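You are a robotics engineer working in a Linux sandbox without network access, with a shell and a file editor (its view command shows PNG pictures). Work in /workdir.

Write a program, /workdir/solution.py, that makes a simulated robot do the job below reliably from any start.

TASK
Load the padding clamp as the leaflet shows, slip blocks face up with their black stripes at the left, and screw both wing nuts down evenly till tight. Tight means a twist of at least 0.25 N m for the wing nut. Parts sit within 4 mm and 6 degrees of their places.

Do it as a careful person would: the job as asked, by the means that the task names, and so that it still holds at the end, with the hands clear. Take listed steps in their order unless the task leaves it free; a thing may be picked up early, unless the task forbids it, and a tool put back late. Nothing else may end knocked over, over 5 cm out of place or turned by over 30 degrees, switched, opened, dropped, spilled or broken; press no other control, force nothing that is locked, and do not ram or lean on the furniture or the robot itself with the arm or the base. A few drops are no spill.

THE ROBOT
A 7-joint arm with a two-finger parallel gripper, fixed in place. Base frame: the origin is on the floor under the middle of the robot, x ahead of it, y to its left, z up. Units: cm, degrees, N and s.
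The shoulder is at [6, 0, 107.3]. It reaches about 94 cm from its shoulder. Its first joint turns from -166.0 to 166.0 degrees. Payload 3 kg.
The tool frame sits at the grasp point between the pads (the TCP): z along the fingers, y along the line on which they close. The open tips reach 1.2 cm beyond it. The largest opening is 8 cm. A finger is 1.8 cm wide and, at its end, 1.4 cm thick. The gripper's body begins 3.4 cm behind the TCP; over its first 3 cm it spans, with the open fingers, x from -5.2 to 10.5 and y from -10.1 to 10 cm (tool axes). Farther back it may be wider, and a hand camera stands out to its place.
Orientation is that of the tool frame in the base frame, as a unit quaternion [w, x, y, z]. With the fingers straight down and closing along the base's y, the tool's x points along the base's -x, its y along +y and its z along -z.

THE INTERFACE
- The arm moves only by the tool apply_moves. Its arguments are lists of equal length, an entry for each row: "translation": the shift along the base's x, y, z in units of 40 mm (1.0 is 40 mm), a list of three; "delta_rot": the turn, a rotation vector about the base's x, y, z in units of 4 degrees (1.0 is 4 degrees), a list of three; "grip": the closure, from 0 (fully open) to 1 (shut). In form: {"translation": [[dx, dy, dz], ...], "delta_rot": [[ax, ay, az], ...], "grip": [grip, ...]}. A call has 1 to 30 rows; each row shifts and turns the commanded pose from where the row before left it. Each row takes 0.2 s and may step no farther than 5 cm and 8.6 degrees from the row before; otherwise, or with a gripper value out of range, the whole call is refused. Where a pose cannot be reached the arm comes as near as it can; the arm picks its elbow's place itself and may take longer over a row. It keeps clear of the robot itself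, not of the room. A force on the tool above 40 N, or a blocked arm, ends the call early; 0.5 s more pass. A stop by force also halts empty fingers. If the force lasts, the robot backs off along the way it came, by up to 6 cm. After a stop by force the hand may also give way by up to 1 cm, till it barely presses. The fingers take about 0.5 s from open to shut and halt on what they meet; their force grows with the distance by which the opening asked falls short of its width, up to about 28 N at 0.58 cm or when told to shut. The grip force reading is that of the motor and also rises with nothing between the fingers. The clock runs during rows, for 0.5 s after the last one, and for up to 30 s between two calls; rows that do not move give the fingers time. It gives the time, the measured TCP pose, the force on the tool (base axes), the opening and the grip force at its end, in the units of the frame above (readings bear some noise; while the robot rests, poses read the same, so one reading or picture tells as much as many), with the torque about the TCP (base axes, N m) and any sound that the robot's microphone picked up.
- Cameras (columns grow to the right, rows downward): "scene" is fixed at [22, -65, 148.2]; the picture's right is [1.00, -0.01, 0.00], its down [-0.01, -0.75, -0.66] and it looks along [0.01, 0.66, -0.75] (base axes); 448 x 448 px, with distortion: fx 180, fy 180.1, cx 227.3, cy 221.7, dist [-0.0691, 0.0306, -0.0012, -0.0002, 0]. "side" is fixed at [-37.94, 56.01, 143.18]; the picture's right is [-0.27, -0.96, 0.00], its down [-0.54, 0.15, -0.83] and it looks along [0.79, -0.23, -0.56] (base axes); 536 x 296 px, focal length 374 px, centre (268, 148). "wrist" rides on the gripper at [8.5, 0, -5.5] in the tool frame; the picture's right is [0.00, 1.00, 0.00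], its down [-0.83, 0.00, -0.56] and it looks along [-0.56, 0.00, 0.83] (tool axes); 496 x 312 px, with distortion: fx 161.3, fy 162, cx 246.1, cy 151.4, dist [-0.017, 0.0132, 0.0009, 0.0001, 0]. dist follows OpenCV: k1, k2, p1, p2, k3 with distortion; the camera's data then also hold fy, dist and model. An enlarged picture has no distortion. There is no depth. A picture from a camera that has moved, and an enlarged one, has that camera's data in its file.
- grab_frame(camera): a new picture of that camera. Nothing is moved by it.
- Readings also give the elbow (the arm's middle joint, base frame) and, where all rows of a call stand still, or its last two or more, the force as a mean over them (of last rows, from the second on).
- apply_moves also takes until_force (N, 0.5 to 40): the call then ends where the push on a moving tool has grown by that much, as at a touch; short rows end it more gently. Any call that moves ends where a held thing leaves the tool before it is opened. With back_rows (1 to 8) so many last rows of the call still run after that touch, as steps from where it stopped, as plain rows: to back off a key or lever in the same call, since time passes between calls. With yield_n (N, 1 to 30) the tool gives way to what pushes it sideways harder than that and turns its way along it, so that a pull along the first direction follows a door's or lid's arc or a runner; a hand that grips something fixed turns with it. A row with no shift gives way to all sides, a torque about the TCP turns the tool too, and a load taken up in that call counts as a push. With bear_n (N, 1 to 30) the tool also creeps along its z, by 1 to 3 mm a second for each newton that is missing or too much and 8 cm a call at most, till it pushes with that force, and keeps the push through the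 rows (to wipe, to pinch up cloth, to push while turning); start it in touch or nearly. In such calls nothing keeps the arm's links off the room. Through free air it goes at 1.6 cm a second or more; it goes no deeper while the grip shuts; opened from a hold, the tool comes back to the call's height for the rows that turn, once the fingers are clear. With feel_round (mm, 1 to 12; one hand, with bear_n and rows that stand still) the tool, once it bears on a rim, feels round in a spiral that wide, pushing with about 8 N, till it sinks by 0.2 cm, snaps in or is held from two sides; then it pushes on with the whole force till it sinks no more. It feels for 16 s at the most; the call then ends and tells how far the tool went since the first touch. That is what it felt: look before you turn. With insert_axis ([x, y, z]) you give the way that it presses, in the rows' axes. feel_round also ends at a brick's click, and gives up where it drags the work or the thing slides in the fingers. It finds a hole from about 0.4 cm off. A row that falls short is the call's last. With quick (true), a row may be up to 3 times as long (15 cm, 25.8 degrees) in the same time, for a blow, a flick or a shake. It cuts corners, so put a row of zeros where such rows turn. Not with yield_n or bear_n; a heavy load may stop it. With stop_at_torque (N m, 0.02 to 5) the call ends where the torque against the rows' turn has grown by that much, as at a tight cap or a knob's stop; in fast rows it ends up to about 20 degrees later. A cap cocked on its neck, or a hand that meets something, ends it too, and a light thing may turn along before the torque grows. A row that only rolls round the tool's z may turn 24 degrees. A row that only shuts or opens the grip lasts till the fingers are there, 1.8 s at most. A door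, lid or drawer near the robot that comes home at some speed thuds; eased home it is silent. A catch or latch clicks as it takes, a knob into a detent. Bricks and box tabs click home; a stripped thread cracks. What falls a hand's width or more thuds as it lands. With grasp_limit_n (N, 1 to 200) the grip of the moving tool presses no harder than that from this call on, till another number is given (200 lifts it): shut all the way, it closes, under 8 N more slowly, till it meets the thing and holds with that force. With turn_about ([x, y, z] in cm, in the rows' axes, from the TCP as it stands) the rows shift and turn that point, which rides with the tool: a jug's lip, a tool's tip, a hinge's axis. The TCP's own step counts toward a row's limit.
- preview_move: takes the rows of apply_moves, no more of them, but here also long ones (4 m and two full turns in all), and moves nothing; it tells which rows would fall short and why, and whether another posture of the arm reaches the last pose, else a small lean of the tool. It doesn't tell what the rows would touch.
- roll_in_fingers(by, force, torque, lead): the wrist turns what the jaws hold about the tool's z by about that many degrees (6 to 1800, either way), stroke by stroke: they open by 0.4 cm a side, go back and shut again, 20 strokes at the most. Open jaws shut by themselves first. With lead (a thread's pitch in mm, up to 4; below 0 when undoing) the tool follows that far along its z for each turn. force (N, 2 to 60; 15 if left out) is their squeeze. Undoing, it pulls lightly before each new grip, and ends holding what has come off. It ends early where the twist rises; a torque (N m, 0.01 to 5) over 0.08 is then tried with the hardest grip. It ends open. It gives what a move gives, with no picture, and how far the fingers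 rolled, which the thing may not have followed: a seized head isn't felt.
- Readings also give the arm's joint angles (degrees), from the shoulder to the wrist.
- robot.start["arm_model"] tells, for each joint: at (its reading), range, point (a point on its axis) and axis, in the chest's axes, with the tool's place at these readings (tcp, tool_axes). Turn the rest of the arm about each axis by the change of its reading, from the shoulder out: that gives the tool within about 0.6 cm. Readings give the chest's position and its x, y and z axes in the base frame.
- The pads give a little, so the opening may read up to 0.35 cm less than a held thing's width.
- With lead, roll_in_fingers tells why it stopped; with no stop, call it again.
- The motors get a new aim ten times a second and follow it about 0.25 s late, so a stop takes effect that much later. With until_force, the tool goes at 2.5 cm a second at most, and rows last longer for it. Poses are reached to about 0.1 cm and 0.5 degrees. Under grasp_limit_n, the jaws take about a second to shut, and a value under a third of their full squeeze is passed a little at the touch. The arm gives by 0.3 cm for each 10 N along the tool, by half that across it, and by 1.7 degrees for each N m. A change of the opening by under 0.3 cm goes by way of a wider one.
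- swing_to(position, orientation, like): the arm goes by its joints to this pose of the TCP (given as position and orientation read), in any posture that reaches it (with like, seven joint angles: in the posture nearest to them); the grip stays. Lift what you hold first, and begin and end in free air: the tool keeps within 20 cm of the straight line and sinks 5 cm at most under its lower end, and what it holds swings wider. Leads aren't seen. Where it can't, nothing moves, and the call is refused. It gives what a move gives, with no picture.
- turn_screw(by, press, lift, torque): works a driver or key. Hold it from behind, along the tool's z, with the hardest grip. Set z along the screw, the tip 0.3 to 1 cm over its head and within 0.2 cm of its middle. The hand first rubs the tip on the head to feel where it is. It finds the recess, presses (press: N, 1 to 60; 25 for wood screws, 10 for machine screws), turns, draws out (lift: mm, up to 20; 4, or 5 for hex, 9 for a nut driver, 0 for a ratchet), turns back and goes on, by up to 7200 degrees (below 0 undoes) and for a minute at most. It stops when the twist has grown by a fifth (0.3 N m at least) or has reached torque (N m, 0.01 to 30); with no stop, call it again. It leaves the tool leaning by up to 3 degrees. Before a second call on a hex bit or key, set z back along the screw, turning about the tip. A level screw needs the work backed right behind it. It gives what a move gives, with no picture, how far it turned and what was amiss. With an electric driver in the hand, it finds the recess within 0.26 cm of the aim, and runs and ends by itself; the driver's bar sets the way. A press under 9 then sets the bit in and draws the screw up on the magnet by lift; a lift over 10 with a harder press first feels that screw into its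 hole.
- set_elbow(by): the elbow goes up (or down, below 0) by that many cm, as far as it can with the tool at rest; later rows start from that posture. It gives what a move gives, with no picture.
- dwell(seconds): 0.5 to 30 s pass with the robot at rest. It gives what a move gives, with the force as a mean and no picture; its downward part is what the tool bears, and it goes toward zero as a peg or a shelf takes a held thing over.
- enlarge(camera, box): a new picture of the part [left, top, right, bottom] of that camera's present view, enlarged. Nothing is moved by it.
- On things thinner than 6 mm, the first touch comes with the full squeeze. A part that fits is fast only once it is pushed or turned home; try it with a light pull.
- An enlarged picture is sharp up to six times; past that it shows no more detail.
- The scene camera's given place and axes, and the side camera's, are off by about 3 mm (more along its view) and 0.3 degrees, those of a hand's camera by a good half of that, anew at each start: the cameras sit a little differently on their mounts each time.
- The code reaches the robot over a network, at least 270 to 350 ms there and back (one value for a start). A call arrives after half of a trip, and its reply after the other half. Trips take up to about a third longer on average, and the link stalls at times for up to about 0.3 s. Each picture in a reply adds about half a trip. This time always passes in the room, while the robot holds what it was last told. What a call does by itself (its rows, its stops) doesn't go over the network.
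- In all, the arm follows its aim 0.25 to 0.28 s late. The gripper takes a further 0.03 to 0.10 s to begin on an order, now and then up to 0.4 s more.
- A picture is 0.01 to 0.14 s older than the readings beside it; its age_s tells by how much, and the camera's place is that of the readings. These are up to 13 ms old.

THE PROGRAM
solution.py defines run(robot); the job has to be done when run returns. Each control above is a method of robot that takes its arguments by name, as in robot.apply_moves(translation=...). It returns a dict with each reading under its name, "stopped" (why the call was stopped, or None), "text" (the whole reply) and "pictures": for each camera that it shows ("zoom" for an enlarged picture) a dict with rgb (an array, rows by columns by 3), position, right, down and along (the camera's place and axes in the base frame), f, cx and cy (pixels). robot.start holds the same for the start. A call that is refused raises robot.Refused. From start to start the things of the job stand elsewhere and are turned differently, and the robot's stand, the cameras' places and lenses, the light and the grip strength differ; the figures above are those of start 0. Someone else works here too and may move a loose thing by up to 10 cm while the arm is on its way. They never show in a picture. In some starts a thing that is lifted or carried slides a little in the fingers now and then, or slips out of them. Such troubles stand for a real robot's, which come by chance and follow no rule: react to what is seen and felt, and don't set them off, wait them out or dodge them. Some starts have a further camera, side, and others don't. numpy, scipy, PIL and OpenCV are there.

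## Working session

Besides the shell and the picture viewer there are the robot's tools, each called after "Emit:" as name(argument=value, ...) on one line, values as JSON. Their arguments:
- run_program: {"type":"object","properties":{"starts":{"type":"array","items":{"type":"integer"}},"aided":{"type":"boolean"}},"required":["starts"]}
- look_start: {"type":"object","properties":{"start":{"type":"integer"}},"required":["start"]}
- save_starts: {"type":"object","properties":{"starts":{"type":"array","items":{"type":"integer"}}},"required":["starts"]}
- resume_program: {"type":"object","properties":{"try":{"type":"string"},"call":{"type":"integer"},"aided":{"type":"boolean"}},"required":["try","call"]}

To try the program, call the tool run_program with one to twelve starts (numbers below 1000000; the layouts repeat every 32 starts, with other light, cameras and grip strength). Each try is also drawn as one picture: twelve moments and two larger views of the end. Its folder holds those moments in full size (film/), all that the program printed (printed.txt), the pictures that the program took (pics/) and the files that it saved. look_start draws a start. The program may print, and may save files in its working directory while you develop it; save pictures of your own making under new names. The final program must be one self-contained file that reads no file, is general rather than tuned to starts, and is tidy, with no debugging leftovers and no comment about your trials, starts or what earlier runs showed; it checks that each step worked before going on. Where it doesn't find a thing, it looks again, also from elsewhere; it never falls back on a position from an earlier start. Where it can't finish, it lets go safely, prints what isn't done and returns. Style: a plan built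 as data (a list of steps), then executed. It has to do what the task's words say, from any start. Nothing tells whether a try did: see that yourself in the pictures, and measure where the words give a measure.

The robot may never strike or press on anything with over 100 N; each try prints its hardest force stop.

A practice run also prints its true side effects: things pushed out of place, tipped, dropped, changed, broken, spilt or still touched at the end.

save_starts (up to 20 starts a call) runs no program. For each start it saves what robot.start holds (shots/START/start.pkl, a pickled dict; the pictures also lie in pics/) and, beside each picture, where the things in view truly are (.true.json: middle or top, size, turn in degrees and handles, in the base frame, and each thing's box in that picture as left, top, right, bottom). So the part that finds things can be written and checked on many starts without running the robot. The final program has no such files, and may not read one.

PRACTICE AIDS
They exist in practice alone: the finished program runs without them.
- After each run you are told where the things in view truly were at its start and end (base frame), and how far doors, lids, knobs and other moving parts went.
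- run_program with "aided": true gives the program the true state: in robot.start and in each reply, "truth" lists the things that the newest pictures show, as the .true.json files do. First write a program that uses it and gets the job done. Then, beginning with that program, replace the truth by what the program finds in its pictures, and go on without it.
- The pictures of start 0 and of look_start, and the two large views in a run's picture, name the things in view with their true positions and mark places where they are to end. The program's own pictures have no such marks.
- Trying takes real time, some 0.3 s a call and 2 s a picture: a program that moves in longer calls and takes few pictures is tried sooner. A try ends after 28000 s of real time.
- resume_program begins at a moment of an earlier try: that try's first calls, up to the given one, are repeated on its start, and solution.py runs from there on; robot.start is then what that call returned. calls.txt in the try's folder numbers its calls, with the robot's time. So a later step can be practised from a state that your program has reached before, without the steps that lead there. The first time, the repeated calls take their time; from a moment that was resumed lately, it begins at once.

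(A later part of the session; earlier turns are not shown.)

```bash
cd /workdir && sed -n 420,860p solution.py
```

```text
    points = points[view.sees(points)]
    if not len(points):
        raise Trouble('a thing is out of sight')
    return np.median(tones(view.colours(points[None]))[0, :, 1:], axis=0)


def spread(box):
    """Points over the top of a box."""
    return moved(box, list(product(np.linspace(-0.9, 0.9, 15), np.linspace(-0.8, 0.8, 7), [1])))


def calibrate(views, clamp, guess):
    """Fit the clamp and the error of the camera's mount to views from all round."""
    guesses = [best_fit(view, clamp, guess @ matrix(clamp.twins), ON_TABLE, 0.6)[0] for view in views]
    placed = max(guesses, key=lambda tried: sum(agreement(view, clamp, tried) for view in views))
    freedom = np.r_[ON_TABLE, pose(0.15, 0.15, 0.25, 0.1, 0.1, 0.1)]
    mount, drift = np.eye(4), np.zeros(12)
    for width in narrowing(0.7):
        data = []
        for view in views:
            points, across, *found = trace(view, clamp, placed, width)
            data.append([np.c_[levers(placed, points, across), -levers(view.camera, points, across)], *found])
        step = solve(*map(np.concatenate, zip(*data)), freedom, drift, width)
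        placed, mount, drift = placed @ matrix(step[:6]), mount @ matrix(step[6:]), drift + step
        for view in views:
            view.camera = view.camera @ matrix(step[6:])
    return placed, mount, np.median([agreement(view, clamp, placed) for view in views])


# ---------------------------------------------------------------- planning

TABLE_HEIGHT = 76.0
SHOULDER = np.array([6.0, 0.0, 107.3])
JOINT_RANGES = np.array([(-155, 155), (-97, 97), (-155, 155), (32, 171), (-155, 155), (-30, 176), (-206, 116)])
HAND = np.concatenate([
    boxes((2.1, 10.1, (3.4, 11)), ((2, 5.2), 2, (4.4, 8.7)), ((-8.6, -2), 1.3, (7.2, 10.2)),
          (1.5, (4, 10), (11, 13.5)), (4.8, 4.8, (10.7, 28))),
    frame(-9.4, 0, 6.85, pitch=-34) @ boxes((1.35, 1.3, 1.35)),
    frame(yaw=225) @ boxes(((0, 9), 3, (11, 17)))])
BACK_OF_TABLE = boxes((90, (30.5, 80), (0, 26)), ((-56, -39.5), (19, 31), (0, 4.5)))
UNDER_LEAFLET = np.concatenate([LEAFLET_FACE @ boxes((21, (0, 30.2), (-13.5, 0))), LEAFLET.solids[1:]])
NOTHING = np.zeros((0, 4, 4))
JAW_PLAY = 0.8


@cache
def hand_boxes(opening):
    """Both finger tips, both finger roots, the gripper's body and all that rides on it."""
    fingers = [(width, (side * opening / 2, side * (opening / 2 + thickness)), height)
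               for width, thickness, height in ((0.9, 1.4, (-1.2, 1.2)), (1.05, 2.55, (1.1, 3.4)))
               for side in (-1, 1)]
    return np.concatenate([boxes(*fingers), HAND])


def posture(hands):
    """Joint angles, with the elbow up, for hand frames given in the base frame."""
    upper, lower = 32.66, 39.28
    up = hands[:, :3, 2]
    head = hands[:, :3, 3] + 20.7 * up - SHOULDER
    forearm = unit(head * [1, 1, 0])
    for _ in range(8):
        outward = unit(forearm - dot(forearm, up)[:, None] * up)
        wrist = head - 8.8 * outward
        azimuth, slope = np.arctan2(wrist[:, 1], wrist[:, 0]), np.arccos(unit(wrist)[:, 2])
        stretch = np.clip(norm(wrist, axis=1), 7, 71.9)
        above, below = (np.arccos((near ** 2 + stretch ** 2 - far ** 2) / (2 * near * stretch))
                        for near, far in ((upper, lower), (lower, upper)))
        lean, dip = slope - above - np.radians(14.63), slope + below + np.radians(12.13)
        forearm = np.c_[np.cos(azimuth) * np.sin(dip), np.sin(azimuth) * np.sin(dip), np.cos(dip)]
    hinge, pivot = np.c_[-np.sin(azimuth), np.cos(azimuth), 0 * azimuth], np.cross(up, outward)
    return np.degrees([azimuth, lean, 0 * lean, dip - lean,
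                       np.arctan2(dot(np.cross(hinge, pivot), forearm), dot(hinge, pivot)),
                       np.arccos(-dot(forearm, up)),
                       np.arctan2(dot(outward, hands[:, :3, 1]), dot(outward, hands[:, :3, 0]))]).T


def line(start, goal, shift, turn):
    """Poses after `start` up to `goal`, at most `shift` and `turn` apart."""
    change = goal - start
    count = int(max(norm(change[:3]) / shift, np.abs(change[3:]).sum() / turn)) + 1
    return np.linspace(start, goal, count + 1)[1:]


def clearance(frames, solids, obstacles, enough=2.0):
    """For each frame, the least gap between the boxes that ride on it and the obstacles."""
    riders = frames[:, None] @ solids
    sizes = np.abs(riders[:, :, None, :3, :3]).sum(-1) + np.abs(obstacles[:, :3, :3]).sum(-1)
    apart = np.abs(riders[:, :, None, :3, 3] - obstacles[:, :3, 3]) - sizes
    which, rider, obstacle = np.nonzero(apart.max(-1) < enough)
    least = np.full(len(frames), enough)
    np.minimum.at(least, which, gaps(riders[which, rider], obstacles[obstacle]))
    return least


@dataclass(eq=False)
class Grasp:
    hand: np.ndarray           # the hand's frame in the part's
    width: float
    opening: float
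    cost: float
    exact: bool = False        # fit for seating the part, and not only for moving it
    hold: np.ndarray = None    # the hand's frame once the jaws are shut, where that is another

    @property
    def solids(self):
        return hand_boxes(self.opening)


def pinch(hand, opening, gap=0.2):
    """The hand, moved along its fingers till their open tips are just above the table."""
    lowest = corners(hand @ hand_boxes(opening)[:2])[:, 2].min()
    return hand @ frame(z=(gap - lowest) / hand[2, 2])


def slab_grasps(width, offsets, ideal):
    """Grasps across a slab, each at an offset from its middle towards the camera."""
    opening = width + JAW_PLAY
    return [Grasp(pinch(frame(-side * offset, 0, 1.3, 90 - side * 90, pitch), opening, 0.3), width, opening,
                  abs(offset - ideal) / 5 + abs(pitch - 12) / 30, -1.5 <= offset - ideal <= 3.5 and 0 <= pitch <= 32)
            for side, offset, pitch in product((-1, 1), offsets, (-20, -10, 0, 6, 12, 16, 20, 24, 28, 32, 42))]


def nut_grasps():
    """Grasps on the hub, on both wing tips and on one wing.

    Those that lean, or in which one finger sweeps the nut to the other, serve to fetch it out of a corner.
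    """
    ways = [(1.8, 0, aside, skew, abs(skew) / 20, 9)
            for aside, skew in product((0, -1.3, 1.3, -2.6, 2.6), range(-45, 46, 15))]
    ways += [(4.1, 0, aside, 90 + skew, 0.4 + abs(skew) / 10, 10)
             for aside, skew in product((0, -1.5, 1.5), (-15, -7, 0, 7, 15))]
    ways += [(0.6 + abs(skew) / 25, offset, 0, skew, 1.2 + (skew / 20) ** 2, 18)
             for offset, skew in product((-1.9, 1.9), (-35, -20, 0, 20, 35))]
    leans = list(product(range(-25, 51, 5), [0, *range(-25, -4, 4), *range(5, 26, 4)]))
    grasps = []
    for (width, offset, aside, yaw, cost, fair_roll), side, (pitch, roll) in product(ways, (0, 180), leans):
        cost += abs(aside) / 2.5 + abs(pitch) / 20 + (roll / (fair_roll - abs(aside))) ** 2
        if cost < 6.5:
            opening = width + JAW_PLAY + 2 * abs(aside)
            hold = pinch(frame(offset, 0, 1.3, side + yaw, pitch, roll), opening)
            sweep = frame(*moved(frame(yaw=side + yaw), [0, aside, 0]))
            grasps.append(Grasp(sweep @ hold, width, opening, cost, cost < 1 and pitch == roll == aside == 0, hold))
    return grasps


def fallen_nut_grasps():
    """Grasps on the wing tips, from which a swing of the hand stands the nut up, and others that only move it."""
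    def on_tips(side, lean):
        return pinch(frame(0, 0.55, 0, side * 90, side * lean) @ frame(-0.6 * np.sign(side * lean), 0, 1), 5.0, 0)

    grasps = [Grasp(on_tips(side, lean), 4.0, 5.0, 0, True, pinch(frame(0, 0, 1.3, 90, side * (lean - 65)), 5.0))
              for side, lean in ((1, 35), (1, 45), (-1, 20), (-1, 28))]
    for side, pitch in product((-1, 1), range(-25, 51, 5)):
        grasps.append(Grasp(on_tips(side, side * pitch), 4.0, 5.0, 1.5 + abs(pitch) / 20))
        grasps += [Grasp(pinch(frame(0, -0.2, 1.1, 90 * side - 90 + skew, pitch, roll), 4.2), 1.5, 4.2,
                         abs(skew) / 20 + abs(pitch) / 20 + (roll / 9) ** 2)
                   for skew, roll in product((-30, -15, 0, 15, 30), (-12, -6, 0, 6, 12))]
    return grasps


@cache
def grasps_on(shape):
    if shape in FALLEN_NUTS:
        return fallen_nut_grasps()
    if shape is NUT:
        return nut_grasps()
    if shape is BAR:
        return slab_grasps(2.8, np.r_[-10.8, -10:11, 10.8], 3)
    return slab_grasps(5.4, np.r_[-6:-2, -1.5:3.6:0.25, 4:7], 0)


@dataclass(eq=False)
class Part:
    name: str
    shape: Shape
    seat: np.ndarray           # where it belongs
    mouth: float               # the height at which it enters the clamp
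    rolls: tuple = (0,)        # how it may lean at its seat, to keep the hand off the leaflet
    place: np.ndarray = None   # where it is known to lie
    fallen: Shape = None       # its shape there, if it lies on its side
    seated: bool = False

    @property
    def solids(self):
        return self.place @ (self.fallen or self.shape).solids


def job_parts():
    layers = {**{f'{name} slip block': shape for name, shape in BLOCKS.items()}, 'pressing board': BOARD}
    parts = [Part(name, shape, frame(z=LAYER * level), GUIDE_TOP, (0, 3, 6, 9))
             for level, (name, shape) in enumerate(layers.items(), 1)]
    parts.append(Part('clamp bar', BAR, frame(z=6 * LAYER), STUD_TOP))
    parts += [Part(f'{side} wing nut', NUT, frame(x, 0, STUD_TOP), STUD_TOP)
              for side, x in (('left', -STUD_X), ('right', STUD_X))]
    return {part.name: part for part in parts}


class Bench:
    """What is known of the table, and how the hand can move over it."""

    def __init__(self):
        self.origin = frame(z=TABLE_HEIGHT)
        self.table = np.eye(4)     # where the clamp stood at first
        self.leaflet = np.eye(4)
        self.parts = job_parts()

    @property
    def fixtures(self):
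        return np.concatenate([CLAMP.solids, self.leaflet @ UNDER_LEAFLET])

    @property
    def loose(self):
        """The parts that are known to lie about."""
        return [part for part in self.parts.values() if part.place is not None and not part.seated]

    @property
    def clamp(self):
        """The clamp's shape with what has been put into it."""
        load = [part.solids for part in self.parts.values() if part.seated]
        return replace(CLAMP, solids=np.concatenate([CLAMP.solids, *load]))

    def follow(self, clamp):
        """Move the bench's frame to where the clamp is seen."""
        self.origin, self.table, self.leaflet = self.origin @ clamp, inv(clamp) @ self.table, inv(clamp) @ self.leaflet
        for part in self.loose:
            part.place = inv(clamp) @ part.place

    def solids(self, but=()):
        lying = [part for part in self.parts.values() if part.place is not None and part not in but]
        return np.concatenate([self.fixtures, *(part.solids for part in lying)])

    def obstacles(self, but=()):
        return np.concatenate([self.solids(but), self.table @ BACK_OF_TABLE])

    def easy_yaw(self, points):
        """The hand's yaw at which the last joint is in the middle of its range."""
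        ray = points - moved(inv(self.origin), SHOULDER)
        return wrap(np.degrees(np.arctan2(ray[..., 1], ray[..., 0])), -pose_of(self.origin)[3]) + 45

    def unwound(self, at):
        """The pose, turned back if the last joint is near an end of its range."""
        easy = self.easy_yaw(at[:3])
        return pose(*at[:3], np.clip(at[3], easy - 135, easy + 135), *at[4:])

    def hand_pose(self, hands):
        return pose_of(hands, self.easy_yaw(hands[..., :3, 3]))

    def in_reach(self, poses, spare=0.0):
        joints = posture(self.origin @ matrix(poses))
        joints[:, 6] = wrap(joints[:, 6], self.easy_yaw(poses[:, :3]) - poses[:, 3] - 45)
        return np.all((joints > JOINT_RANGES[:, 0] + spare) & (joints < JOINT_RANGES[:, 1] - spare), axis=1)

    def route(self, start, goal, solids):
        """Poses that lead up, across and down, no higher than is needed."""
        obstacles, middle = self.obstacles(), pose(0, -8, 0, self.easy_yaw(np.zeros(3)))
        if clearance(matrix([goal]), solids, obstacles)[0] < 0.1:
            raise Trouble('the hand has no room where it should go')
        out, home = (end + pose(2 * np.sign(end[0]), -12) for end in (start, goal))
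        detours = [], [out], [home], [middle], [out, middle], [middle, home], [self.unwound(start)]
        for lift, detour in product(np.arange(0.6, 40, 2), detours):
            height = min(start[2], goal[2] - 0.6) + lift
            stops = [pose(*stop[:2], max(stop[2], height), *stop[3:]) for stop in (start, *detour, goal)]
            across = np.concatenate([stops[:1], *(line(*leg, 1.5, 6) for leg in zip(stops, stops[1:]))])
            if not self.in_reach(across[min(3, len(across) - 1):]).all():
                continue
            room = clearance(matrix(across), solids, obstacles)
            widening = 0.1 * np.arange(len(room)) - 0.15
            if np.all(room > np.clip(np.minimum(room[0] + widening, room[-1] + widening[::-1]), 0.15, 1.5)):
                return [*stops, goal]
        raise Trouble('the hand finds no way')

    def awkwardness(self, grasps, placed, obstacles, least_room=0.3):
        """The cost of each grasp on a part that lies at `placed`; infinite where it cannot be had."""
        hands = placed @ np.array([grasp.hand for grasp in grasps])
        room = clearance(hands, np.array([grasp.solids for grasp in grasps]), obstacles, 1.2)
        poses = self.hand_pose(hands)
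        possible = (room > least_room) & self.in_reach(poses, 7) & self.in_reach(poses + pose(z=7), 7)
        return np.where(possible, 5 * (1.2 - room) ** 2, np.inf)

    def pick_costs(self, part, grasps, placed):
        return self.awkwardness(grasps, placed, self.obstacles([part])) + [grasp.cost for grasp in grasps]

    def landings(self, part, grasps, yaws=None):
        """For each grasp, the part's frame when it is let go in the clamp, and the cost of that."""
        obstacles = np.array([box for box in self.fixtures if corners([box])[:, 2].max() > part.seat[2, 3] + 0.1])
        ways = list(product(part.rolls, yaws or np.arange(0, 360, part.shape.period)))
        frames = part.seat @ np.array([frame(z=3.5 * np.radians(roll), roll=roll) @ frame(yaw=yaw)
                                       for roll, yaw in ways])
        costs = np.array([self.awkwardness(grasps, placed, obstacles, 0.1) + roll / 5
                          for placed, (roll, _) in zip(frames, ways)])
        return frames[costs.argmin(0)], costs.min(0)

    def seating_costs(self, part):
        """The grasps with which the part can be put in its place, or stood up, and what each costs there."""
        grasps = [grasp for grasp in grasps_on(part.fallen or part.shape) if grasp.exact]
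        costs = np.zeros(len(grasps)) if part.fallen else self.landings(part, grasps)[1]
        if np.isinf(costs.min()):
            raise Trouble(f'the hand has no room to put the {part.name} in')
        good = np.flatnonzero(costs < costs.min() + 2)
        return [grasps[index] for index in good], costs[good] - costs.min()

    def free_spots(self, part, grasp, near):
        """Places to put the part down and take it anew: first those near by, with room, off the table's edge."""
        grasps, costs = self.seating_costs(part)
        spots = matrix([pose(side * x, y, 0, pose_of(near)[3] + yaw) for side, x, y, yaw
                        in product((-1, 1), range(22, 41, 3), range(-11, 9, 3), range(0, 360, 30))])
        rim = spots[:, :3, :3] @ corners(part.shape.solids).T + spots[:, :3, 3:]
        spots, front = self.table @ spots, rim[:, 1].min(1)
        room = clearance(spots, part.shape.solids, self.obstacles([part]), 4.0)
        free = (front > -14) & (np.abs(rim[:, 0]).max(1) < 45) & (room > 1.5)
        ranks = norm((spots - near) * [5, 5, 5, 1], axis=(1, 2)) - 3 * (np.minimum(front, -4) + np.minimum(room, 4))
        for spot in spots[free][ranks[free].argsort()]:
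            if (self.pick_costs(part, [grasp], spot)[0] < grasp.cost + 0.1
                    and min(self.pick_costs(part, grasps, spot) + costs) < 1.5):
                yield spot

    def choose_grasp(self, part):
        """The best grasp for the part where it lies, and whether it does more than move it to a better spot."""
        any_grasps = grasps_on(part.fallen or part.shape)
        roundabout = self.pick_costs(part, any_grasps, part.place) + 2.5
        if np.isinf(roundabout.min()):
            raise Trouble(f'the hand cannot get at the {part.name}')
        grasps, costs = self.seating_costs(part)
        direct = self.pick_costs(part, grasps, part.place) + costs
        if direct.min() < roundabout.min():
            return grasps[direct.argmin()], True
        return any_grasps[roundabout.argmin()], False


# ---------------------------------------------------------------- moving

TOOL_AXES = np.diag([-1.0, 1.0, -1.0])
FREE_STEP, LADEN_STEP = 4.0, 2.5


class Arm:
    """The robot's controls, in the bench's frame."""

    def __init__(self, robot, bench):
        self.robot, self.bench, self.reading = robot, bench, robot.start
        self.opening = self.width
        self.lens = robot.start['pictures']['wrist']
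        camera = np.eye(4)
        camera[:3] = np.transpose([self.lens[key] for key in ('right', 'down', 'along', 'position')])
        self.mount = inv(bench.origin @ self.hand) @ camera

    @property
    def hand(self):
        hand = frame(*self.reading['position'])
        hand[:3, :3] = Rotation.from_quat(np.roll(self.reading['orientation'], -1)).as_matrix() @ TOOL_AXES
        return inv(self.bench.origin) @ hand

    @property
    def pose(self):
        hand = self.hand
        return pose_of(hand, self.bench.easy_yaw(hand[:3, 3]) - 45 - self.reading['joint angles'][6])

    @property
    def width(self):
        return self.reading['gripper_width']

    def play(self, poses, turning=True, **options):
        """Run through the poses, a row each. Tells whether a stop that was asked for has come."""
        hands = self.bench.origin @ matrix([self.pose, *poses])
        shifts = np.diff(hands[:, :3, 3], axis=0) / 4
        turns = hands[1:, :3, :3] @ np.swapaxes(hands[:-1, :3, :3], 1, 2)
        turns = Rotation.from_matrix(turns).as_rotvec(degrees=True) / 4 * turning
        closure = float(np.clip(1 - self.opening / 8, 0, 1))
        for rows in np.array_split(range(len(poses)), (len(poses) + 29) // 30):
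            self.reading = self.robot.apply_moves(translation=shifts[rows].tolist(), delta_rot=turns[rows].tolist(),
                                                  grip=[closure] * len(rows), **options)
            stop = self.reading['stopped']
            if stop and ('asked' in stop or (self.opening > 0 and 'left the tool' in stop)):
                return True
            if stop:
                raise Trouble(stop)
        return False

    def move(self, *goals, shift=FREE_STEP, turn=8.0, **options):
        """Go in straight lines, with a short rest at each goal so that no corner is cut."""
        poses = [self.pose]
        for goal in goals:
            if goal is goals[-1] or norm(goal - poses[-1]) > 0.1:
                poses += [*line(poses[-1], goal, shift, turn), goal, goal]
        turning = np.ptp(poses, axis=0)[3:].max() > 0.25
        stopped = self.play(poses[1:-1], turning, **options)
        if not options and norm((self.pose - goals[-1]) / [1, 1, 1, 4, 4, 4]) > 1:
            raise Trouble('the arm fell short')
        return stopped

    def settle(self, goal):
        """Come down to a pose in small steps, each of which corrects what the last one missed."""
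        for height in (0.3, 0.15, 0):
            self.move(goal + pose(z=height))

    def spin(self, yaw, pace, **options):
        """Turn the upright hand on the spot."""
        return self.move(self.pose + pose(yaw=yaw - self.pose[3]), turn=pace, **options)

    def lower(self, height, force):
        """Go straight down to a height, or to a touch."""
        goal = self.pose
        goal[2] = height
        return self.move(goal, shift=0.4, until_force=force)

    def jaws(self, opening):
        self.opening = opening
        self.play([self.pose] * 2, turning=False)

    def ease_elbow(self):
        """Bring a strayed elbow back up. Needs free air round the hand."""
        if abs(self.reading['joint angles'][2]) > 12:
            joints = posture((self.bench.origin @ self.hand)[None])[0]
            joints[6] = wrap(joints[6], -45)
            with suppress(self.robot.Refused):
                self.reading = self.robot.swing_to(position=self.reading['position'],
                                                   orientation=self.reading['orientation'], like=joints.tolist())

    def look(self, points, blinds):
        """An enlarged picture of the points."""
        camera, lens = self.hand @ self.mount, self.lens
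        pixels = View(lens['rgb'], lens['f'], np.array([lens['cx'], lens['cy']]), camera, blinds).pixels(points)
        box = np.clip([pixels.min(0), pixels.max(0)], 0, lens['rgb'].shape[1::-1])
        if min(box[1] - box[0]) < 8:
            raise Trouble('a thing is out of sight')
        zoom = self.robot.enlarge(camera='wrist', box=box.ravel().tolist())['pictures']['zoom']
        gripper = self.hand @ grown(hand_boxes(self.width)[:5], 0.15)
        return View(np.float32(zoom['rgb']), zoom['f'], np.array([zoom['cx'], zoom['cy']]) - 0.5, camera,
                    np.concatenate([gripper, blinds]))


def viewpoint(target, distance, yaw=90.0, pitch=0.0, bearing=20.0):
    """The hand's pose from which the camera sees the target `bearing` off the fingers' direction."""
    sight = frame(-8.5, 0, 5.5, pitch=-bearing) @ frame(z=-distance)
    return pose(*(target - moved(frame(yaw=yaw, pitch=pitch), sight[:3, 3])), yaw, pitch)


# ---------------------------------------------------------------- the job

HOME = (0, 2, 0)
STATIONS = [(-31, 2, 0), (31, 2, 0), HOME, (-38, 14, 0), (-16, -4, 0), (16, -4, 0), (38, 14, 0)]
```

```bash
cd /workdir && sed -n 855,1305p solution.py
```

```text
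# ---------------------------------------------------------------- the job

HOME = (0, 2, 0)
STATIONS = [(-31, 2, 0), (31, 2, 0), HOME, (-38, 14, 0), (-16, -4, 0), (16, -4, 0), (38, 14, 0)]
THREAD_PITCH = 0.125
FREE_RUN = 360 * ((STUD_TOP - BAR_TOP) / THREAD_PITCH - 1.5)   # the turn in which a nut is clear of the bar
FORK, FORK_OPEN = 1.9, 5.6    # the opening that drives the wings, and the one that passes them
FORK_HEIGHT = 12.5
FORK_LAG = 40.0               # by how much the wings trail the hand that drives them
SNUG = 0.14                   # the twist, in N m, of a nut that bears on the bar
TIGHT, MOST_TWIST = 0.45, 1.15   # the twist asked for on top of a nut's drag, and the most in all


@dataclass
class Screw:
    """A wing nut on its stud."""
    nut: Part
    wings: float          # their yaw
    turned: float         # since the nut met the stud
    drag: float = 0.0     # the twist under which it last ran
    tight: bool = False


class Job:
    def __init__(self, robot):
        self.bench = Bench()
        self.arm = Arm(robot, self.bench)
        self.parts = self.bench.parts
        self.table_hue = None
        self.held = self.grasp = None
        self.screws = {}

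    def route(self, goal):
        solids = hand_boxes(max(self.arm.width, self.arm.opening))
        if self.held:
            solids = np.concatenate([solids, inv(self.grasp.hand) @ self.held.shape.solids])
        return self.bench.route(self.arm.pose, goal, solids)

    def go(self, goal):
        self.arm.move(*self.route(goal), shift=LADEN_STEP if self.held else FREE_STEP)

    def mind_elbow(self, limit):
        if abs(self.arm.reading['joint angles'][2]) > limit:
            self.withdraw()
            self.arm.ease_elbow()

    def look_at(self, shape, placed):
        there = [part for part in self.parts.values()
                 if part.place is not None and norm((part.place - placed)[:3, 3]) < 1]
        return self.arm.look(corners(placed @ grown(shape.solids, 1.5)), self.bench.solids(there))

    def look_over(self, station):
        """A picture of the table round the station, without the parts that are known to lie there."""
        bench = self.bench
        poses = np.array([viewpoint(station, 46, 90, pitch) for pitch in (0, -8, 8, -16, -24)])
        self.go(poses[bench.in_reach(poses, 3).argmax()])
        self.arm.ease_elbow()
        blinds = np.concatenate([bench.solids(), *(grown(part.solids, 0.5) for part in bench.loose)])
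        return self.arm.look(corners(frame(*station) @ boxes((24, 23, 0))), blinds)

    # finding things

    def find_clamp(self):
        arm, bench = self.arm, self.bench
        for azimuth in (35, 0, 70, 50, 15, -35, 100, -70):
            bench.origin = frame(z=TABLE_HEIGHT)
            station = pose(*moved(frame(SHOULDER[0], yaw=azimuth), [42, 0, 42]), azimuth)
            arm.move(pose(*arm.pose[:2], 42, *arm.pose[3:]), station)
            ground = matrix(station) @ frame(12, 0, -42)
            with suppress(Trouble):
                view = arm.look(corners(ground @ boxes((30, 44, 0))), NOTHING)
                return self.face_clamp(self.spot_clamp(view, ground[:3, 3], 50))
        raise Trouble('the clamp and its leaflet are not in sight')

    def spot_clamp(self, view, middle, radius):
        guesses = [spot @ twin for spot in search(view, CLAMP, middle, radius, 1.5) for twin in matrix(CLAMP.twins)]
        placed, agrees = best_fit(view, CLAMP, guesses, ON_TABLE, 1.5)
        if agrees < 0.6:
            raise Trouble('the clamp is not in sight')
        return placed @ frame(yaw=180 * (inv(self.bench.origin @ placed)[1, 3] > 0))

    def face_clamp(self, placed):
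        """Take the clamp's frame for the bench's, and make sure of it from the front."""
        arm, bench = self.arm, self.bench
        bench.origin = bench.origin @ placed
        station = bench.hand_pose(matrix(viewpoint(HOME, 46)))
        if not bench.in_reach(station[None])[0]:
            raise Trouble('the clamp is out of reach')
        arm.move(station)
        view = arm.look(corners(boxes((26, (-16, 26), 0))), NOTHING)
        clamp, clamp_agrees = best_fit(view, CLAMP, matrix(CLAMP.twins), ON_TABLE, 0.9)
        view.blinds = np.concatenate([view.blinds, clamp @ CLAMP.solids])
        guesses = [clamp @ frame(x) for x in np.arange(-9, 10, 1.5)]
        card, card_agrees = best_fit(view, LEAFLET, guesses, pose(2, 1, 0, 3), 1.2)
        if min(clamp_agrees, card_agrees) < 0.6:
            raise Trouble('that is not the clamp with its leaflet')
        self.table_hue = hue(view, spread(boxes((25, (-15, 5), 0))[0]))
        bench.origin, bench.leaflet = bench.origin @ clamp, inv(clamp) @ card

    def measure_clamp(self, guess=frame()):
        arm, bench, views = self.arm, self.bench, []
        for sight in ((26, 90, -15), (25, 0, 20), (24, 90, 15, 15), (25, 180, 20), (24, 250, 10, 15)):
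            self.go(viewpoint(moved(guess, (0, 0, 3)), *sight))
            views.append(arm.look(corners(guess @ grown(CLAMP.solids, 1)), NOTHING))
        placed, mount, agrees = calibrate(views, bench.clamp, guess)
        if agrees < 0.6:
            raise Trouble('the views of the clamp do not agree')
        bench.follow(placed)
        arm.mount = arm.mount @ mount

    def check_clamp(self):
        """See, past the part in the hand, that the clamp still stands where it was measured."""
        arm, bench = self.arm, self.bench
        blinds = [arm.hand @ inv(self.grasp.hand) @ self.held.shape.solids, *(part.solids for part in bench.loose)]
        view = arm.look(corners(grown(CLAMP.solids, 1)), np.concatenate(blinds))
        placed, agrees = best_fit(view, bench.clamp, [np.eye(4)], pose(0.3, 0.3, 0, 1), 0.6)
        if agrees < 0.55 or offset(CLAMP, placed, np.eye(4)) > 0.6:
            raise Trouble('the clamp has moved')

    def follow_clamp(self):
        """Look for the clamp where it was, then further round, and measure it anew if it has moved."""
        self.withdraw()
        view = self.arm.look(corners(boxes((26, 18, 0))), self.bench.leaflet @ UNDER_LEAFLET)
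        for ticks, least in (((0, -0.4, 0.4), 0.62), (range(-10, 11), 0.68)):
            guesses = [frame(x, y) for x, y in product(ticks, repeat=2)]
            placed, agrees = best_fit(view, self.bench.clamp, guesses, ON_TABLE, 0.5)
            if agrees > least:
                if offset(CLAMP, placed, np.eye(4)) > 0.45:
                    self.measure_clamp(placed)
                return
        raise Trouble('the clamp is not in sight')

    def resembles(self, view, shape, placed, agrees):
        if agrees < 0.55 or not shape.paint:
            return agrees >= 0.6
        expected = self.table_hue + (tones(shape.paint[1][1]) - tones(TABLE_COLOUR))[1:]
        return norm(hue(view, spread(placed @ shape.solids[0])) - expected) < 0.28

    def confirm(self, part, guess, freedom=ON_TABLE):
        """Look closely where a part should be, and note how it lies. Tells whether it is there."""
        view, small = self.look_at(part.shape, guess), part.shape is NUT
        part.place = part.fallen = None
        for fallen in [None, *FALLEN_NUTS * small]:
            shape = fallen or part.shape
            placed, agrees = best_fit(view, shape, guess @ matrix(shape.twins), freedom, 0.9 if small else 0.6)
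            if self.resembles(view, shape, placed, agrees):
                part.place = placed @ frame(yaw=shape.period * (dot(placed[:3, 0], guess[:3, 0]) < 0))
                part.fallen = fallen
                return True
        return False

    def candidates(self, view, shape, station):
        if shape is NUT:
            yield from specks(view, station, 26)
            return
        for spot in search(view, shape, station, 33, 2.5):
            guess, agrees = best_fit(view, shape, spot @ matrix(shape.twins), ON_TABLE, 0.9)
            with suppress(Trouble):
                if self.resembles(view, shape, guess, agrees):
                    yield guess

    def recognise(self, view, part, station):
        for guess in self.candidates(view, part.shape, station):
            with suppress(Trouble):
                if self.confirm(part, guess):
                    view.blinds = np.concatenate([view.blinds, grown(part.solids, 0.5)])
                    return True
        return False

    def find_parts(self, needed=None):
        """Look for all that is not yet in the clamp."""
        missing = [part for part in self.parts.values() if not part.seated]
        for part in missing:
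            part.place = None
        for station in STATIONS:
            with suppress(Trouble):
                view = self.look_over(station)
                missing = [part for part in missing if not self.recognise(view, part, station)]
            if not missing:
                return
        if needed is None or needed in missing:
            raise Trouble(f'the {(needed or missing[0]).name} is not in sight')

    def check_seat(self, part):
        """See whether the part lies where it belongs."""
        error = offset(part.shape, part.place, part.seat) if self.confirm(part, part.seat, ANYHOW) else np.inf
        part.seated = error < 0.6
        if error > 3:
            part.place = None

    # handling parts

    def hover(self, part):
        """Go over the part, see exactly how it lies, and settle on a grasp."""
        bench = self.bench
        for _ in range(3):
            (grasp, direct), upright = bench.choose_grasp(part), not part.fallen
            above = bench.hand_pose(part.place @ grasp.hand) + [pose(z=height) for height in (7, 9, 11, 13)]
            self.go(above[np.argmax(clearance(matrix(above), hand_boxes(8), bench.obstacles()) > 0.3)])
            if not self.confirm(part, part.place):
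                raise Trouble(f'the {part.name} is no longer where it was')
            if upright == (not part.fallen) and np.isfinite(bench.pick_costs(part, [grasp], part.place)[0]):
                return grasp, direct
        raise Trouble(f'the hand cannot get at the {part.name}')

    def pick(self, part):
        """Take the part from where it lies. Tells whether the grasp serves for seating it."""
        arm, (grasp, direct) = self.arm, self.hover(part)
        goal = self.bench.hand_pose(part.place @ grasp.hand)
        arm.jaws(grasp.opening)
        arm.move(goal + pose(z=4))
        if not arm.move(goal + pose(z=0.5), shift=0.5, until_force=4):
            arm.move(goal, shift=0.25, until_force=4)
        if arm.pose[2] > goal[2] + 0.3:
            raise Trouble(f'the fingers met something above the {part.name}')
        hold = inv(part.place) @ arm.hand if grasp.hold is None else grasp.hold
        arm.jaws(0)
        if arm.width < 0.15 or (abs(arm.width - grasp.width) > 0.4 and (direct or part.shape is not NUT)):
            raise Trouble(f'the fingers missed the {part.name}')
        self.held, self.grasp = part, replace(grasp, hand=hold, opening=max(grasp.width, arm.width) + JAW_PLAY)
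        part.place = None
        return direct

    def let_go(self):
        arm = self.arm
        if self.held:
            self.held.place = arm.hand @ inv(self.grasp.hand)
        arm.jaws(self.grasp.opening if self.held else arm.width + JAW_PLAY)
        self.held = None
        if arm.pose[2] < 20:
            arm.move(arm.pose + pose(z=max(6, 14 - arm.pose[2]) if norm(arm.pose[:2]) < 19 else 6))
        arm.jaws(8)

    def put_down(self, height):
        part, bench = self.held, self.bench
        choices = []
        for spot in islice(bench.free_spots(part, self.grasp, self.arm.hand @ inv(self.grasp.hand)), 15):
            with suppress(Trouble):
                choices.append((spot, self.route(bench.hand_pose(spot @ self.grasp.hand) + pose(z=height))))
        if not choices:
            raise Trouble(f'there is no room to put the {part.name} down')
        spot, route = min(choices, key=lambda choice: round(np.max(choice[1], axis=0)[2]))
        self.arm.move(*route, shift=LADEN_STEP)
        self.arm.lower(route[-1][2] - height + 0.05, 3)
        self.let_go()
        part.place = spot

    def fetch(self, part):
        """Take the part so that it can be seated, by way of a free spot where need be."""
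        self.mind_elbow(20)
        for _ in range(4):
            if not self.pick(part):
                self.put_down(0.6)
            elif part.fallen:
                part.fallen = None
                self.arm.move(self.arm.pose + pose(z=3))
                self.put_down(2.5)
            else:
                return
        raise Trouble(f'no good hold on the {part.name}')

    def gauge_hold(self):
        """See how the part sits in the fingers."""
        part, hand = self.held, self.arm.hand
        expected = hand @ inv(self.grasp.hand)
        view = self.look_at(part.shape, expected)
        slides = [pose(x, pitch=pitch) for x, pitch in product((0, -0.8, 0.8), (0, -10, 10))]
        placed, agrees = best_fit(view, part.shape, hand @ matrix(slides) @ inv(self.grasp.hand), IN_JAWS, 0.5)
        if agrees < 0.5:
            raise Trouble(f'the {part.name} does not sit in the fingers as it should')
        self.grasp.hand = inv(placed) @ hand

    def insert(self):
        """Let the held slab down into the clamp."""
        arm, bench, part = self.arm, self.bench, self.held
        for force in (6, 6, 10, 10):
            nearest = wrap(0, pose_of(arm.hand @ inv(self.grasp.hand))[3], part.shape.period)
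            (landing,), _ = bench.landings(part, [self.grasp], [nearest, nearest + part.shape.period])
            mouth = frame(z=part.mouth, yaw=pose_of(landing)[3])
            self.go(bench.hand_pose(mouth @ self.grasp.hand) + pose(z=STUD_TOP + 1.7 - part.mouth))
            self.gauge_hold()
            self.check_clamp()
            (landing,), (cost,) = bench.landings(part, [self.grasp], [pose_of(mouth)[3]])
            if np.isinf(cost):
                raise Trouble(f'the {part.name} has slid too far in the fingers')
            entry, end = (bench.hand_pose(placed @ self.grasp.hand) for placed in (mouth, landing))
            arm.settle(entry + pose(z=0.5))
            arm.move(entry - pose(z=0.8), end - pose(z=0.1), shift=0.4, turn=1, until_force=force)
            if arm.pose[2] < end[2] + 0.3:
                return
        raise Trouble(f'the {part.name} does not go in')

    def lay_in(self, name):
        part = self.parts[name]
        if part.place is None:
            self.go(viewpoint(part.seat[:3, 3], 24, 90, 15, 15))
            self.check_seat(part)
            if part.seated:
                return
        if part.place is None:
            self.find_parts(part)
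        self.fetch(part)
        self.insert()
        self.let_go()
        self.check_seat(part)
        if not part.seated:
            raise Trouble(f'the {name} does not lie in its place')

    # the wing nuts

    def start_nut(self, name):
        arm, nut = self.arm, self.parts[name]
        if nut.place is None:
            self.find_parts(nut)
        for other in self.bench.loose:
            if other.shape is NUT and other.place[1, 3] < nut.place[1, 3]:
                nut.place, nut.fallen, other.place, other.fallen = other.place, other.fallen, nut.place, nut.fallen
        self.fetch(nut)
        hold = pose_of(self.grasp.hand)
        start = pose(*nut.seat[:3, 3], self.bench.easy_yaw(nut.seat[:3, 3]) + 135) + pose(z=hold[2])
        self.go(start + pose(z=2))
        self.check_clamp()
        arm.settle(start + pose(z=1))
        if not arm.lower(start[2] - 0.6, 4):
            raise Trouble(f'the {name} did not meet its stud')
        arm.move(arm.pose - pose(yaw=270), turn=10, bear_n=4, stop_at_torque=0.25)
        end = arm.pose
        if not arm.move(end + pose(z=0.8), shift=0.1, until_force=4):
            raise Trouble(f'the {name} did not take the thread')
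        self.screws[name] = Screw(nut, end[3] - hold[3], start[3] - end[3])
        nut.seated, nut.place, self.held = True, nut.seat, None
        arm.jaws(FORK_OPEN)

    def fork(self, screw):
        """Set the fingers on either side of the hub, where a turn of the hand drives the wings."""
        arm, stud = self.arm, screw.nut.seat[:3, 3]
        arm.opening = FORK_OPEN
        if norm(arm.pose[:3] - [*stud[:2], FORK_HEIGHT]) > 1:
            self.mind_elbow(60)
            above = self.bench.unwound(pose(*stud[:2], FORK_HEIGHT + 4, arm.pose[3]))
            self.go(above)
            if arm.move(above - pose(z=3.7), shift=0.5, until_force=5):
                raise Trouble(f'the fingers met something beside the {screw.nut.name}')
        for skew in (15, 105):
            start = pose(*stud[:2], FORK_HEIGHT, wrap(screw.wings - skew, self.bench.easy_yaw(stud) + 50, 180))
            arm.spin(start[3], 20)
            arm.move(start + pose(z=0.15 * (abs(arm.pose[2] - FORK_HEIGHT) < 0.1)))
            arm.jaws(FORK)
            if arm.width < FORK + 0.5:
                return start
            arm.jaws(FORK_OPEN)
        raise Trouble(f'the fingers do not close round the {screw.nut.name}')

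    def stroke(self, screw):
        """Turn a nut on: by half a turn while it is clear of the bar, then by a slow quarter turn."""
        arm, start = self.arm, self.fork(screw)
        angle, pace = (205, 12) if screw.turned < FREE_RUN else (115, 2)
        goal = max(start[3] - angle, self.bench.easy_yaw(start[:3]) - 145)
        stopped = True
        while stopped and not screw.tight and arm.pose[3] > goal + 5:
            stopped = arm.spin(goal, pace, stop_at_torque=0.2)
            screw.tight = stopped and self.pull_up(screw)
            if not screw.tight:
                screw.drag = arm.reading['ft_torque'][2]
                goal, pace = max(goal, arm.pose[3] - 60), 2
        screw.wings = arm.pose[3] + FORK_LAG
        screw.turned += start[3] + 15 - screw.wings
        arm.jaws(FORK_OPEN)
        if screw.tight and screw.turned < FREE_RUN:
            screw.tight = False
            raise Trouble(f'the {screw.nut.name} jams before it is down')

    def pull_up(self, screw):
        """Go on by small steps. Tells whether the twist soars, as it does on a tight nut."""
        for _ in range(6):
            self.arm.spin(self.arm.pose[3] - 2, 2.5)
            if self.arm.reading['ft_torque'][2] > min(screw.drag + TIGHT, MOST_TWIST):
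                return True
        return False

    def screw_down(self):
        """Always turn the nut that is behind, till both are tight."""
        while loose := [screw for screw in self.screws.values() if not screw.tight]:
            screw = min(loose, key=lambda screw: (max(screw.drag, SNUG),
                                                  screw.turned - 30 * np.sign(screw.nut.seat[0, 3] * self.arm.pose[0])))
            if screw.turned > 2 * FREE_RUN:
                raise Trouble(f'the {screw.nut.name} does not get tight')
            self.stroke(screw)

    def retighten(self):
        for screw in self.screws.values():
            screw.tight = False
        self.screw_down()

    # after trouble, and at the end

    def recover(self):
        """Free the hand, forget where loose parts lay, and make sure of the clamp."""
        self.arm.jaws(self.arm.opening)
        if self.held and self.arm.width > 0.15:
            with suppress(Trouble):
                self.put_down(2.5)
        self.let_go()
        for part in self.bench.loose:
            part.place = None
        self.follow_clamp()

    def withdraw(self):
        self.go(viewpoint(HOME, 46))


PLAN = [
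    ('find the clamp and its leaflet', Job.find_clamp),
    ('measure the clamp', Job.measure_clamp),
    ('find the parts', Job.find_parts),
    ('lay in the yellow slip block', Job.lay_in, 'yellow slip block'),
    ('lay in the pink slip block', Job.lay_in, 'pink slip block'),
    ('lay in the white slip block', Job.lay_in, 'white slip block'),
    ('lay in the green slip block', Job.lay_in, 'green slip block'),
    ('lay on the pressing board', Job.lay_in, 'pressing board'),
    ('put the clamp bar over the studs', Job.lay_in, 'clamp bar'),
    ('start the right wing nut', Job.start_nut, 'right wing nut'),
    ('start the left wing nut', Job.start_nut, 'left wing nut'),
    ('screw both wing nuts down evenly till tight', Job.screw_down),
    ('try both wing nuts once more', Job.retighten),
    ('take the hand away', Job.withdraw),
]
ATTEMPTS = 8


def attempt(job, action, *arguments):
    for _ in range(ATTEMPTS):
        try:
            action(job, *arguments)
            return True
        except (Trouble, job.arm.robot.Refused) as trouble:
            print(f'Trouble: {trouble}')
            with suppress(Trouble, job.arm.robot.Refused):
                job.recover()
    return False


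def run(robot):
    job = Job(robot)
    for index, (_, *step) in enumerate(PLAN):
        if not attempt(job, *step):
            print('Not done: ' + '; '.join(title for title, *_ in PLAN[index:]))
            return
    print('The clamp is loaded and both wing nuts are tight.')
```

```bash
cd /workdir && cat dev/t9.py | head -40; echo ------; cat dev/t18.py | head -60; echo -----; cat dev/ed.py; echo ----; cat dev/spy.py; echo ----; cat dev/hook.py; echo ---; cat dev/tr.sh dev/lg.sh; ls runs | tail -30
```

```text
from data import *
import time,sys
g=load_src('a','b','c','d'); globals().update({k:v for k,v in g.items() if k[0]!='_'}); np.set_printoptions(precision=1,suppress=True,linewidth=200)
L=pickle.load(open('lay.pkl','rb'))
def mk(s):
    T=L[s]; b=Bench(); F=lambda t: frame(*t['centre'][:2],76,t['yaw']); get=lambda n:[F(t) for t in T if t['name'].endswith(n)]
    b.origin=(get('padding clamp') or [frame(51.05,41.15,76,-45)])[0]; Bi=inv(b.origin)
    lf=[Bi@x@frame(y=-16.83) for x in get('leaflet')] or [np.eye(4)]
    b.leaflet=lf[0]; nuts=sorted(get('wing nut'),key=lambda T:-(Bi@T)[1,3])
    for n,p in b.parts.items(): p.place=Bi@(nuts.pop() if 'nut' in n else get(n)[0])
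    return b
def gs(gr): 
    p=pose_of(gr.hand); return 'o%.1f p%.0f'%(-dot(gr.hand[:2,3],unit(gr.hand[:2,0])),p[4])+(' y%.0f r%.0f w%.1f'%(p[3],p[5],gr.width)+" a%.1f c%.1f"%((gr.opening-gr.width-.8)/2,gr.cost) if gr.width not in(5.4,2.8) else '')
if __name__=='__main__':
  for s in map(int,sys.argv[1:]) if sys.argv[1:] else range(32):
    b=mk(s); out=[]; t0=time.time()
    for n,p in b.parts.items():
        try:
            o=n[0].upper()
            while 1:
                gr,direct=b.choose_grasp(p); o+=' '+gs(gr)+' c%.1f'%clearance((p.place@gr.hand)[None],gr.solids,b.obstacles([p]))[0]
                gp=b.hand_pose(p.place@gr.hand); b.route(pose(0,0,16,0,12),gp+pose(z=13),hand_boxes(8))
                if direct: break
                pl=p.place; p.place=None; ch=[]; gr=replace(gr,hand=gr.hand if gr.hold is None else gr.hold,opening=gr.width+.8)
                for sp in islice(b.free_spots(p,gr,pl),15):
                    with suppress(Trouble): ch.append((round(max(x[2] for x in b.route(gp,b.hand_pose(sp@gr.hand)+pose(z=.6),np.concatenate([gr.solids,inv(gr.hand)@p.shape.solids])))),sp))
                if not ch: raise Trouble('no spot')
                h,p.place=min(ch,key=lambda c:c[0]); o+=' h%d>(%.0f,%.0f)'%(h,*p.place[:2,3])
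            f,c=b.landings(p,[gr]); full=o+' /%.1f r%.0f'%(clearance(f@gr.hand,gr.solids,b.fixtures)[0],abs(pose_of(f[0])[5]))
            st=b.hand_pose(p.place@gr.hand); p.place=None
            b.route(st,b.hand_pose(frame(z=p.mouth+.5-p.seat[2,3])@f[0]@gr.hand),np.concatenate([gr.solids,inv(gr.hand)@p.shape.solids]))
            if ">" in o: out.append(o.split(")")[0])
        except Trouble as e: out.append(o+' !!'+str(e))
        p.place=p.seat; p.seated=True
    print(s,' | '.join(out),'%.1fs'%(time.time()-t0))
------
from vw import *
def bench_at(run, call):
    S=pickle.load(open('/workdir/runs/%s/snap.pkl'%run,'rb')); k=max(n for n in S if n<=call); d=pickle.loads(S[k])
    b=Bench(); vars(b).update(d['bench'])
    for n,(pl,s) in d['parts'].items(): b.parts[n].place,b.parts[n].seated=pl,s
    return b
if __name__=='__main__':
    b=bench_at('039_start74',141); p=b.parts['clamp bar']; p.place=frame(22.26,-10.5,0,177.26)
    gr,_=b.choose_grasp(p); start=b.hand_pose(p.place@gr.hand); p.place=None
    (landing,),_=b.landings(p,[gr]); mouth=frame(z=p.mouth,yaw=pose_of(landing)[3])
    goal=b.hand_pose(mouth@gr.hand)+pose(z=1.7)
    print(np.array(b.route(start,goal,np.concatenate([hand_boxes(2.8),inv(gr.hand)@p.shape.solids]))))
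-----
def sub(p, a, b):
    p='/workdir/src/'+p; s=open(p).read(); assert s.count(a)==1,(p,a,s.count(a)); open(p,'w').write(s.replace(a,b))
def between(p, a, b, new):
    p='/workdir/src/'+p; s=open(p).read(); i=s.index(a); j=s.index(b,i) if b else len(s); open(p,'w').write(s[:i]+new+s[j:])
----


# ================================================================ development only
import pickle as _pickle, time as _time, traceback as _tb
np.set_printoptions(precision=2, suppress=True, linewidth=220)
import builtins as _b
def LOG(*x):
    with open('log.txt', 'a') as f: _b.print(*x, file=f)
class Spy:
    def __init__(s, r):
        s.r = r; s.start = r.start; s.Refused = r.Refused; s.n = 0; s.truth = list(r.start.get('truth', [])); s.all = list(s.truth); s.t = 0
    def __getattr__(s, name):
        f = getattr(s.r, name)
        def call(**k):
            l = f(**k); s.n += 1; s.t = l.get('time_s', s.t)
            if name in ('enlarge', 'grab_frame') and 'truth' in l: s.truth = list(l['truth']); s.all += s.truth
            odd = {a: b for a, b in l.items() if 'heard' in a or 'reach' in a}
            if l.get('stopped') or odd: LOG('   #%d' % s.n, (l.get('stopped') or '')[:70], odd or '', l.get('wrist_force'))
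            return l
        return call
def true_frames(truth, bench, name):
    return [(inv(bench.origin) @ frame(*t['centre'], t['yaw']), t.get('tilt', 0)) for t in truth if t['name'].endswith(name)]
----

# ---- hooks
_run = run; _J = {}; _REC = []
_NAMES = {id(v): k + ' slip block' for k, v in BLOCKS.items()}; _NAMES.update({id(BOARD): 'pressing board', id(BAR): 'clamp bar', id(NUT): 'wing nut', id(CLAMP): 'padding clamp', id(LEAFLET): 'leaflet'}); _NAMES.update({id(s): 'nut' for s in FALLEN_NUTS})
_best_fit = best_fit
def _err(shape, placed):
    j = _J['job']; name = _NAMES.get(id(shape), 'padding clamp'); h = corners(shape.solids)[:, 2].max() / 2; c = placed @ frame(z=h)
    F = true_frames(j.arm.robot.truth, j.bench, name)
    if not F: return ''
    T, tilt = min(F, key=lambda f: norm((f[0] - c)[:3, 3]))
    return 'err %s %.1f tilt %s' % ((c - T)[:3, 3], wrap(pose_of(c)[3] - pose_of(T)[3], 0, shape.period), tilt)
def best_fit(view, shape, guesses, freedom, reach):
    placed, q = _best_fit(view, shape, guesses, freedom, reach)
    who = [f.name for f in _tb.extract_stack() if f.name not in ('w', 'best_fit', '<listcomp>')][-2:]
    LOG('  fit', '/'.join(who), 'v%d' % getattr(view, 'n', -1), _NAMES.get(id(shape), 'padding clamp'), 'q %.2f' % q, pose_of(placed), 'd', pose_of(inv(guesses[0]) @ placed) if len(guesses) else 0, _err(shape, placed))
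    _REC[view.n].setdefault('fits', []).append((who, _NAMES.get(id(shape), 'padding clamp'), np.array(guesses), placed, q))
    return placed, q
_look = Arm.look
def _look2(self, *a):
    v = _look(self, *a); v.n = len(_REC)
    _REC.append(dict(png=cv2.imencode('.png', v.rgb.astype(np.uint8))[1], focal=v.focal, centre=v.centre, camera=v.camera, blinds=v.blinds, truth=self.robot.truth, origin=self.bench.origin, hand=self.hand, call=self.robot.n))
    return v
Arm.look = _look2
def _wrap(cls, name, show=None):
    f = getattr(cls, name)
    def w(self, *a, **k):
        j = _J['job']; r = j.arm.robot
        try: out = f(self, *a, **k)
        except Trouble as e:
            LOG('!', name, '#%d' % r.n, e); raise
        LOG(name, '#%d t%.0f' % (r.n, r.t), j.arm.pose, 'w', j.arm.width, 'j3', j.arm.reading['joint angles'][2], show(self, out, *a) if show else ''); return out
    setattr(cls, name, w)
_wrap(Bench, 'choose_grasp', lambda s, o, p: '%s %s w%.1f c%.1f %s' % (p.name, pose_of(o[0].hand), o[0].width, o[0].cost, o[1]))
for _n in ('pick', 'insert', 'put_down', 'recover'): _wrap(Job, _n, lambda s, *a: (s.arm.reading['wrist_force'], s.arm.reading['finger_force']))
_wrap(Job, 'stroke', lambda s, o, c: '%s turned %.0f drag %.2f %s' % (c.nut.name, c.turned, c.drag, c.tight))
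_wrap(Job, 'pull_up', lambda s, o, c: (s.arm.reading['ft_torque'][2], o))
_wrap(Arm, 'lower', lambda s, o, *a: o)
_init = Job.__init__
def _init2(self, robot): _J['job'] = self; _init(self, robot)
Job.__init__ = _init2
def run(robot):
    r = Spy(robot); t0 = _time.process_time()
    try: _run(r)
    except Exception: LOG(_tb.format_exc()); print('CRASH', _tb.format_exc()[-300:])
    LOG('end', r.n, r.t, 'cpu %.0f' % (_time.process_time() - t0)); _pickle.dump(_REC, open('views.pkl', 'wb'))
def print(*a):
    LOG('PRINT', *a)
    if not a[0].startswith('Trouble'): _b.print(a[0][:300])
_SNAP = {}
_attempt = attempt
def _snap(job):
    b = job.bench
    _SNAP[job.arm.robot.n] = _pickle.dumps(dict(bench={k: v for k, v in vars(b).items() if k != 'parts'}, mount=job.arm.mount, hue=job.table_hue,
        parts={n: (p.place, p.seated) for n, p in job.parts.items()}, screws={n: {k: v for k, v in vars(s).items() if k != 'nut'} for n, s in job.screws.items()}))
    _pickle.dump(_SNAP, open('snap.pkl', 'wb'))
def attempt(job, *a):
    _snap(job); return _attempt(job, *a)
def restore(robot, blob):
    d = _pickle.loads(blob); robot.start = {**robot.start, **robot.grab_frame(camera='wrist')}
    job = Job(robot); vars(job.bench).update(d['bench']); job.arm.mount = d['mount']; job.table_hue = d['hue']
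    for n, (pl, s) in d['parts'].items(): job.parts[n].place, job.parts[n].seated = pl, s
    for n, s in d['screws'].items(): job.screws[n] = Screw(job.parts[n], **s)
    return job
---
#!/bin/bash
for d in /workdir/runs/$1_*; do echo "${d##*start}: $(grep -E 'PRINT Trouble|heard|out of reach|^! recover' $d/log.txt | sed -e 's/PRINT Trouble: //; s/stopped in row [0-9]*: //; s/ slip block//; s/; the commanded pose is//' | cut -c1-90 | uniq -c | tr -s ' ' | tr '\n' ';')"; done
#!/bin/bash
# lg.sh rundir [grep pattern]
grep -v -e recognise -e candidates -e '^   #.*as was ask' -e '^lower' -e '^recover' /workdir/runs/$1/log.txt | grep -E "${2:-.}" | tr -s ' ' | sed -e 's/\[ /[/g; s/ \]/]/g; s/-0\. /0 /g; s/\. / /g; s/-0\.\]/0]/g; s/\.\]/]/g; s/ 0 0\]/]/g; s/ slip block//; s/; the commanded.*one//; s/ fit //; s/\/confirm//; s/insert\/gauge_hold/gauge/; s/^choose_grasp.*j3 [-0-9.]* /G /; s/stopped in row//' | cut -c1-170
042_start91
042_start92
042_start93
042_start94
043_start93
044_start93
045_start93
046_start93
047_start1024
047_start10249
047_start11274
047_start12299
047_start2049
047_start3074
047_start4099
047_start5124
047_start6149
047_start7174
047_start8199
047_start9224
048_start13324
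048_start14349
048_start15374
048_start16399
048_start17424
048_start18449
048_start19474
048_start20499
048_start21524
048_start22549
```

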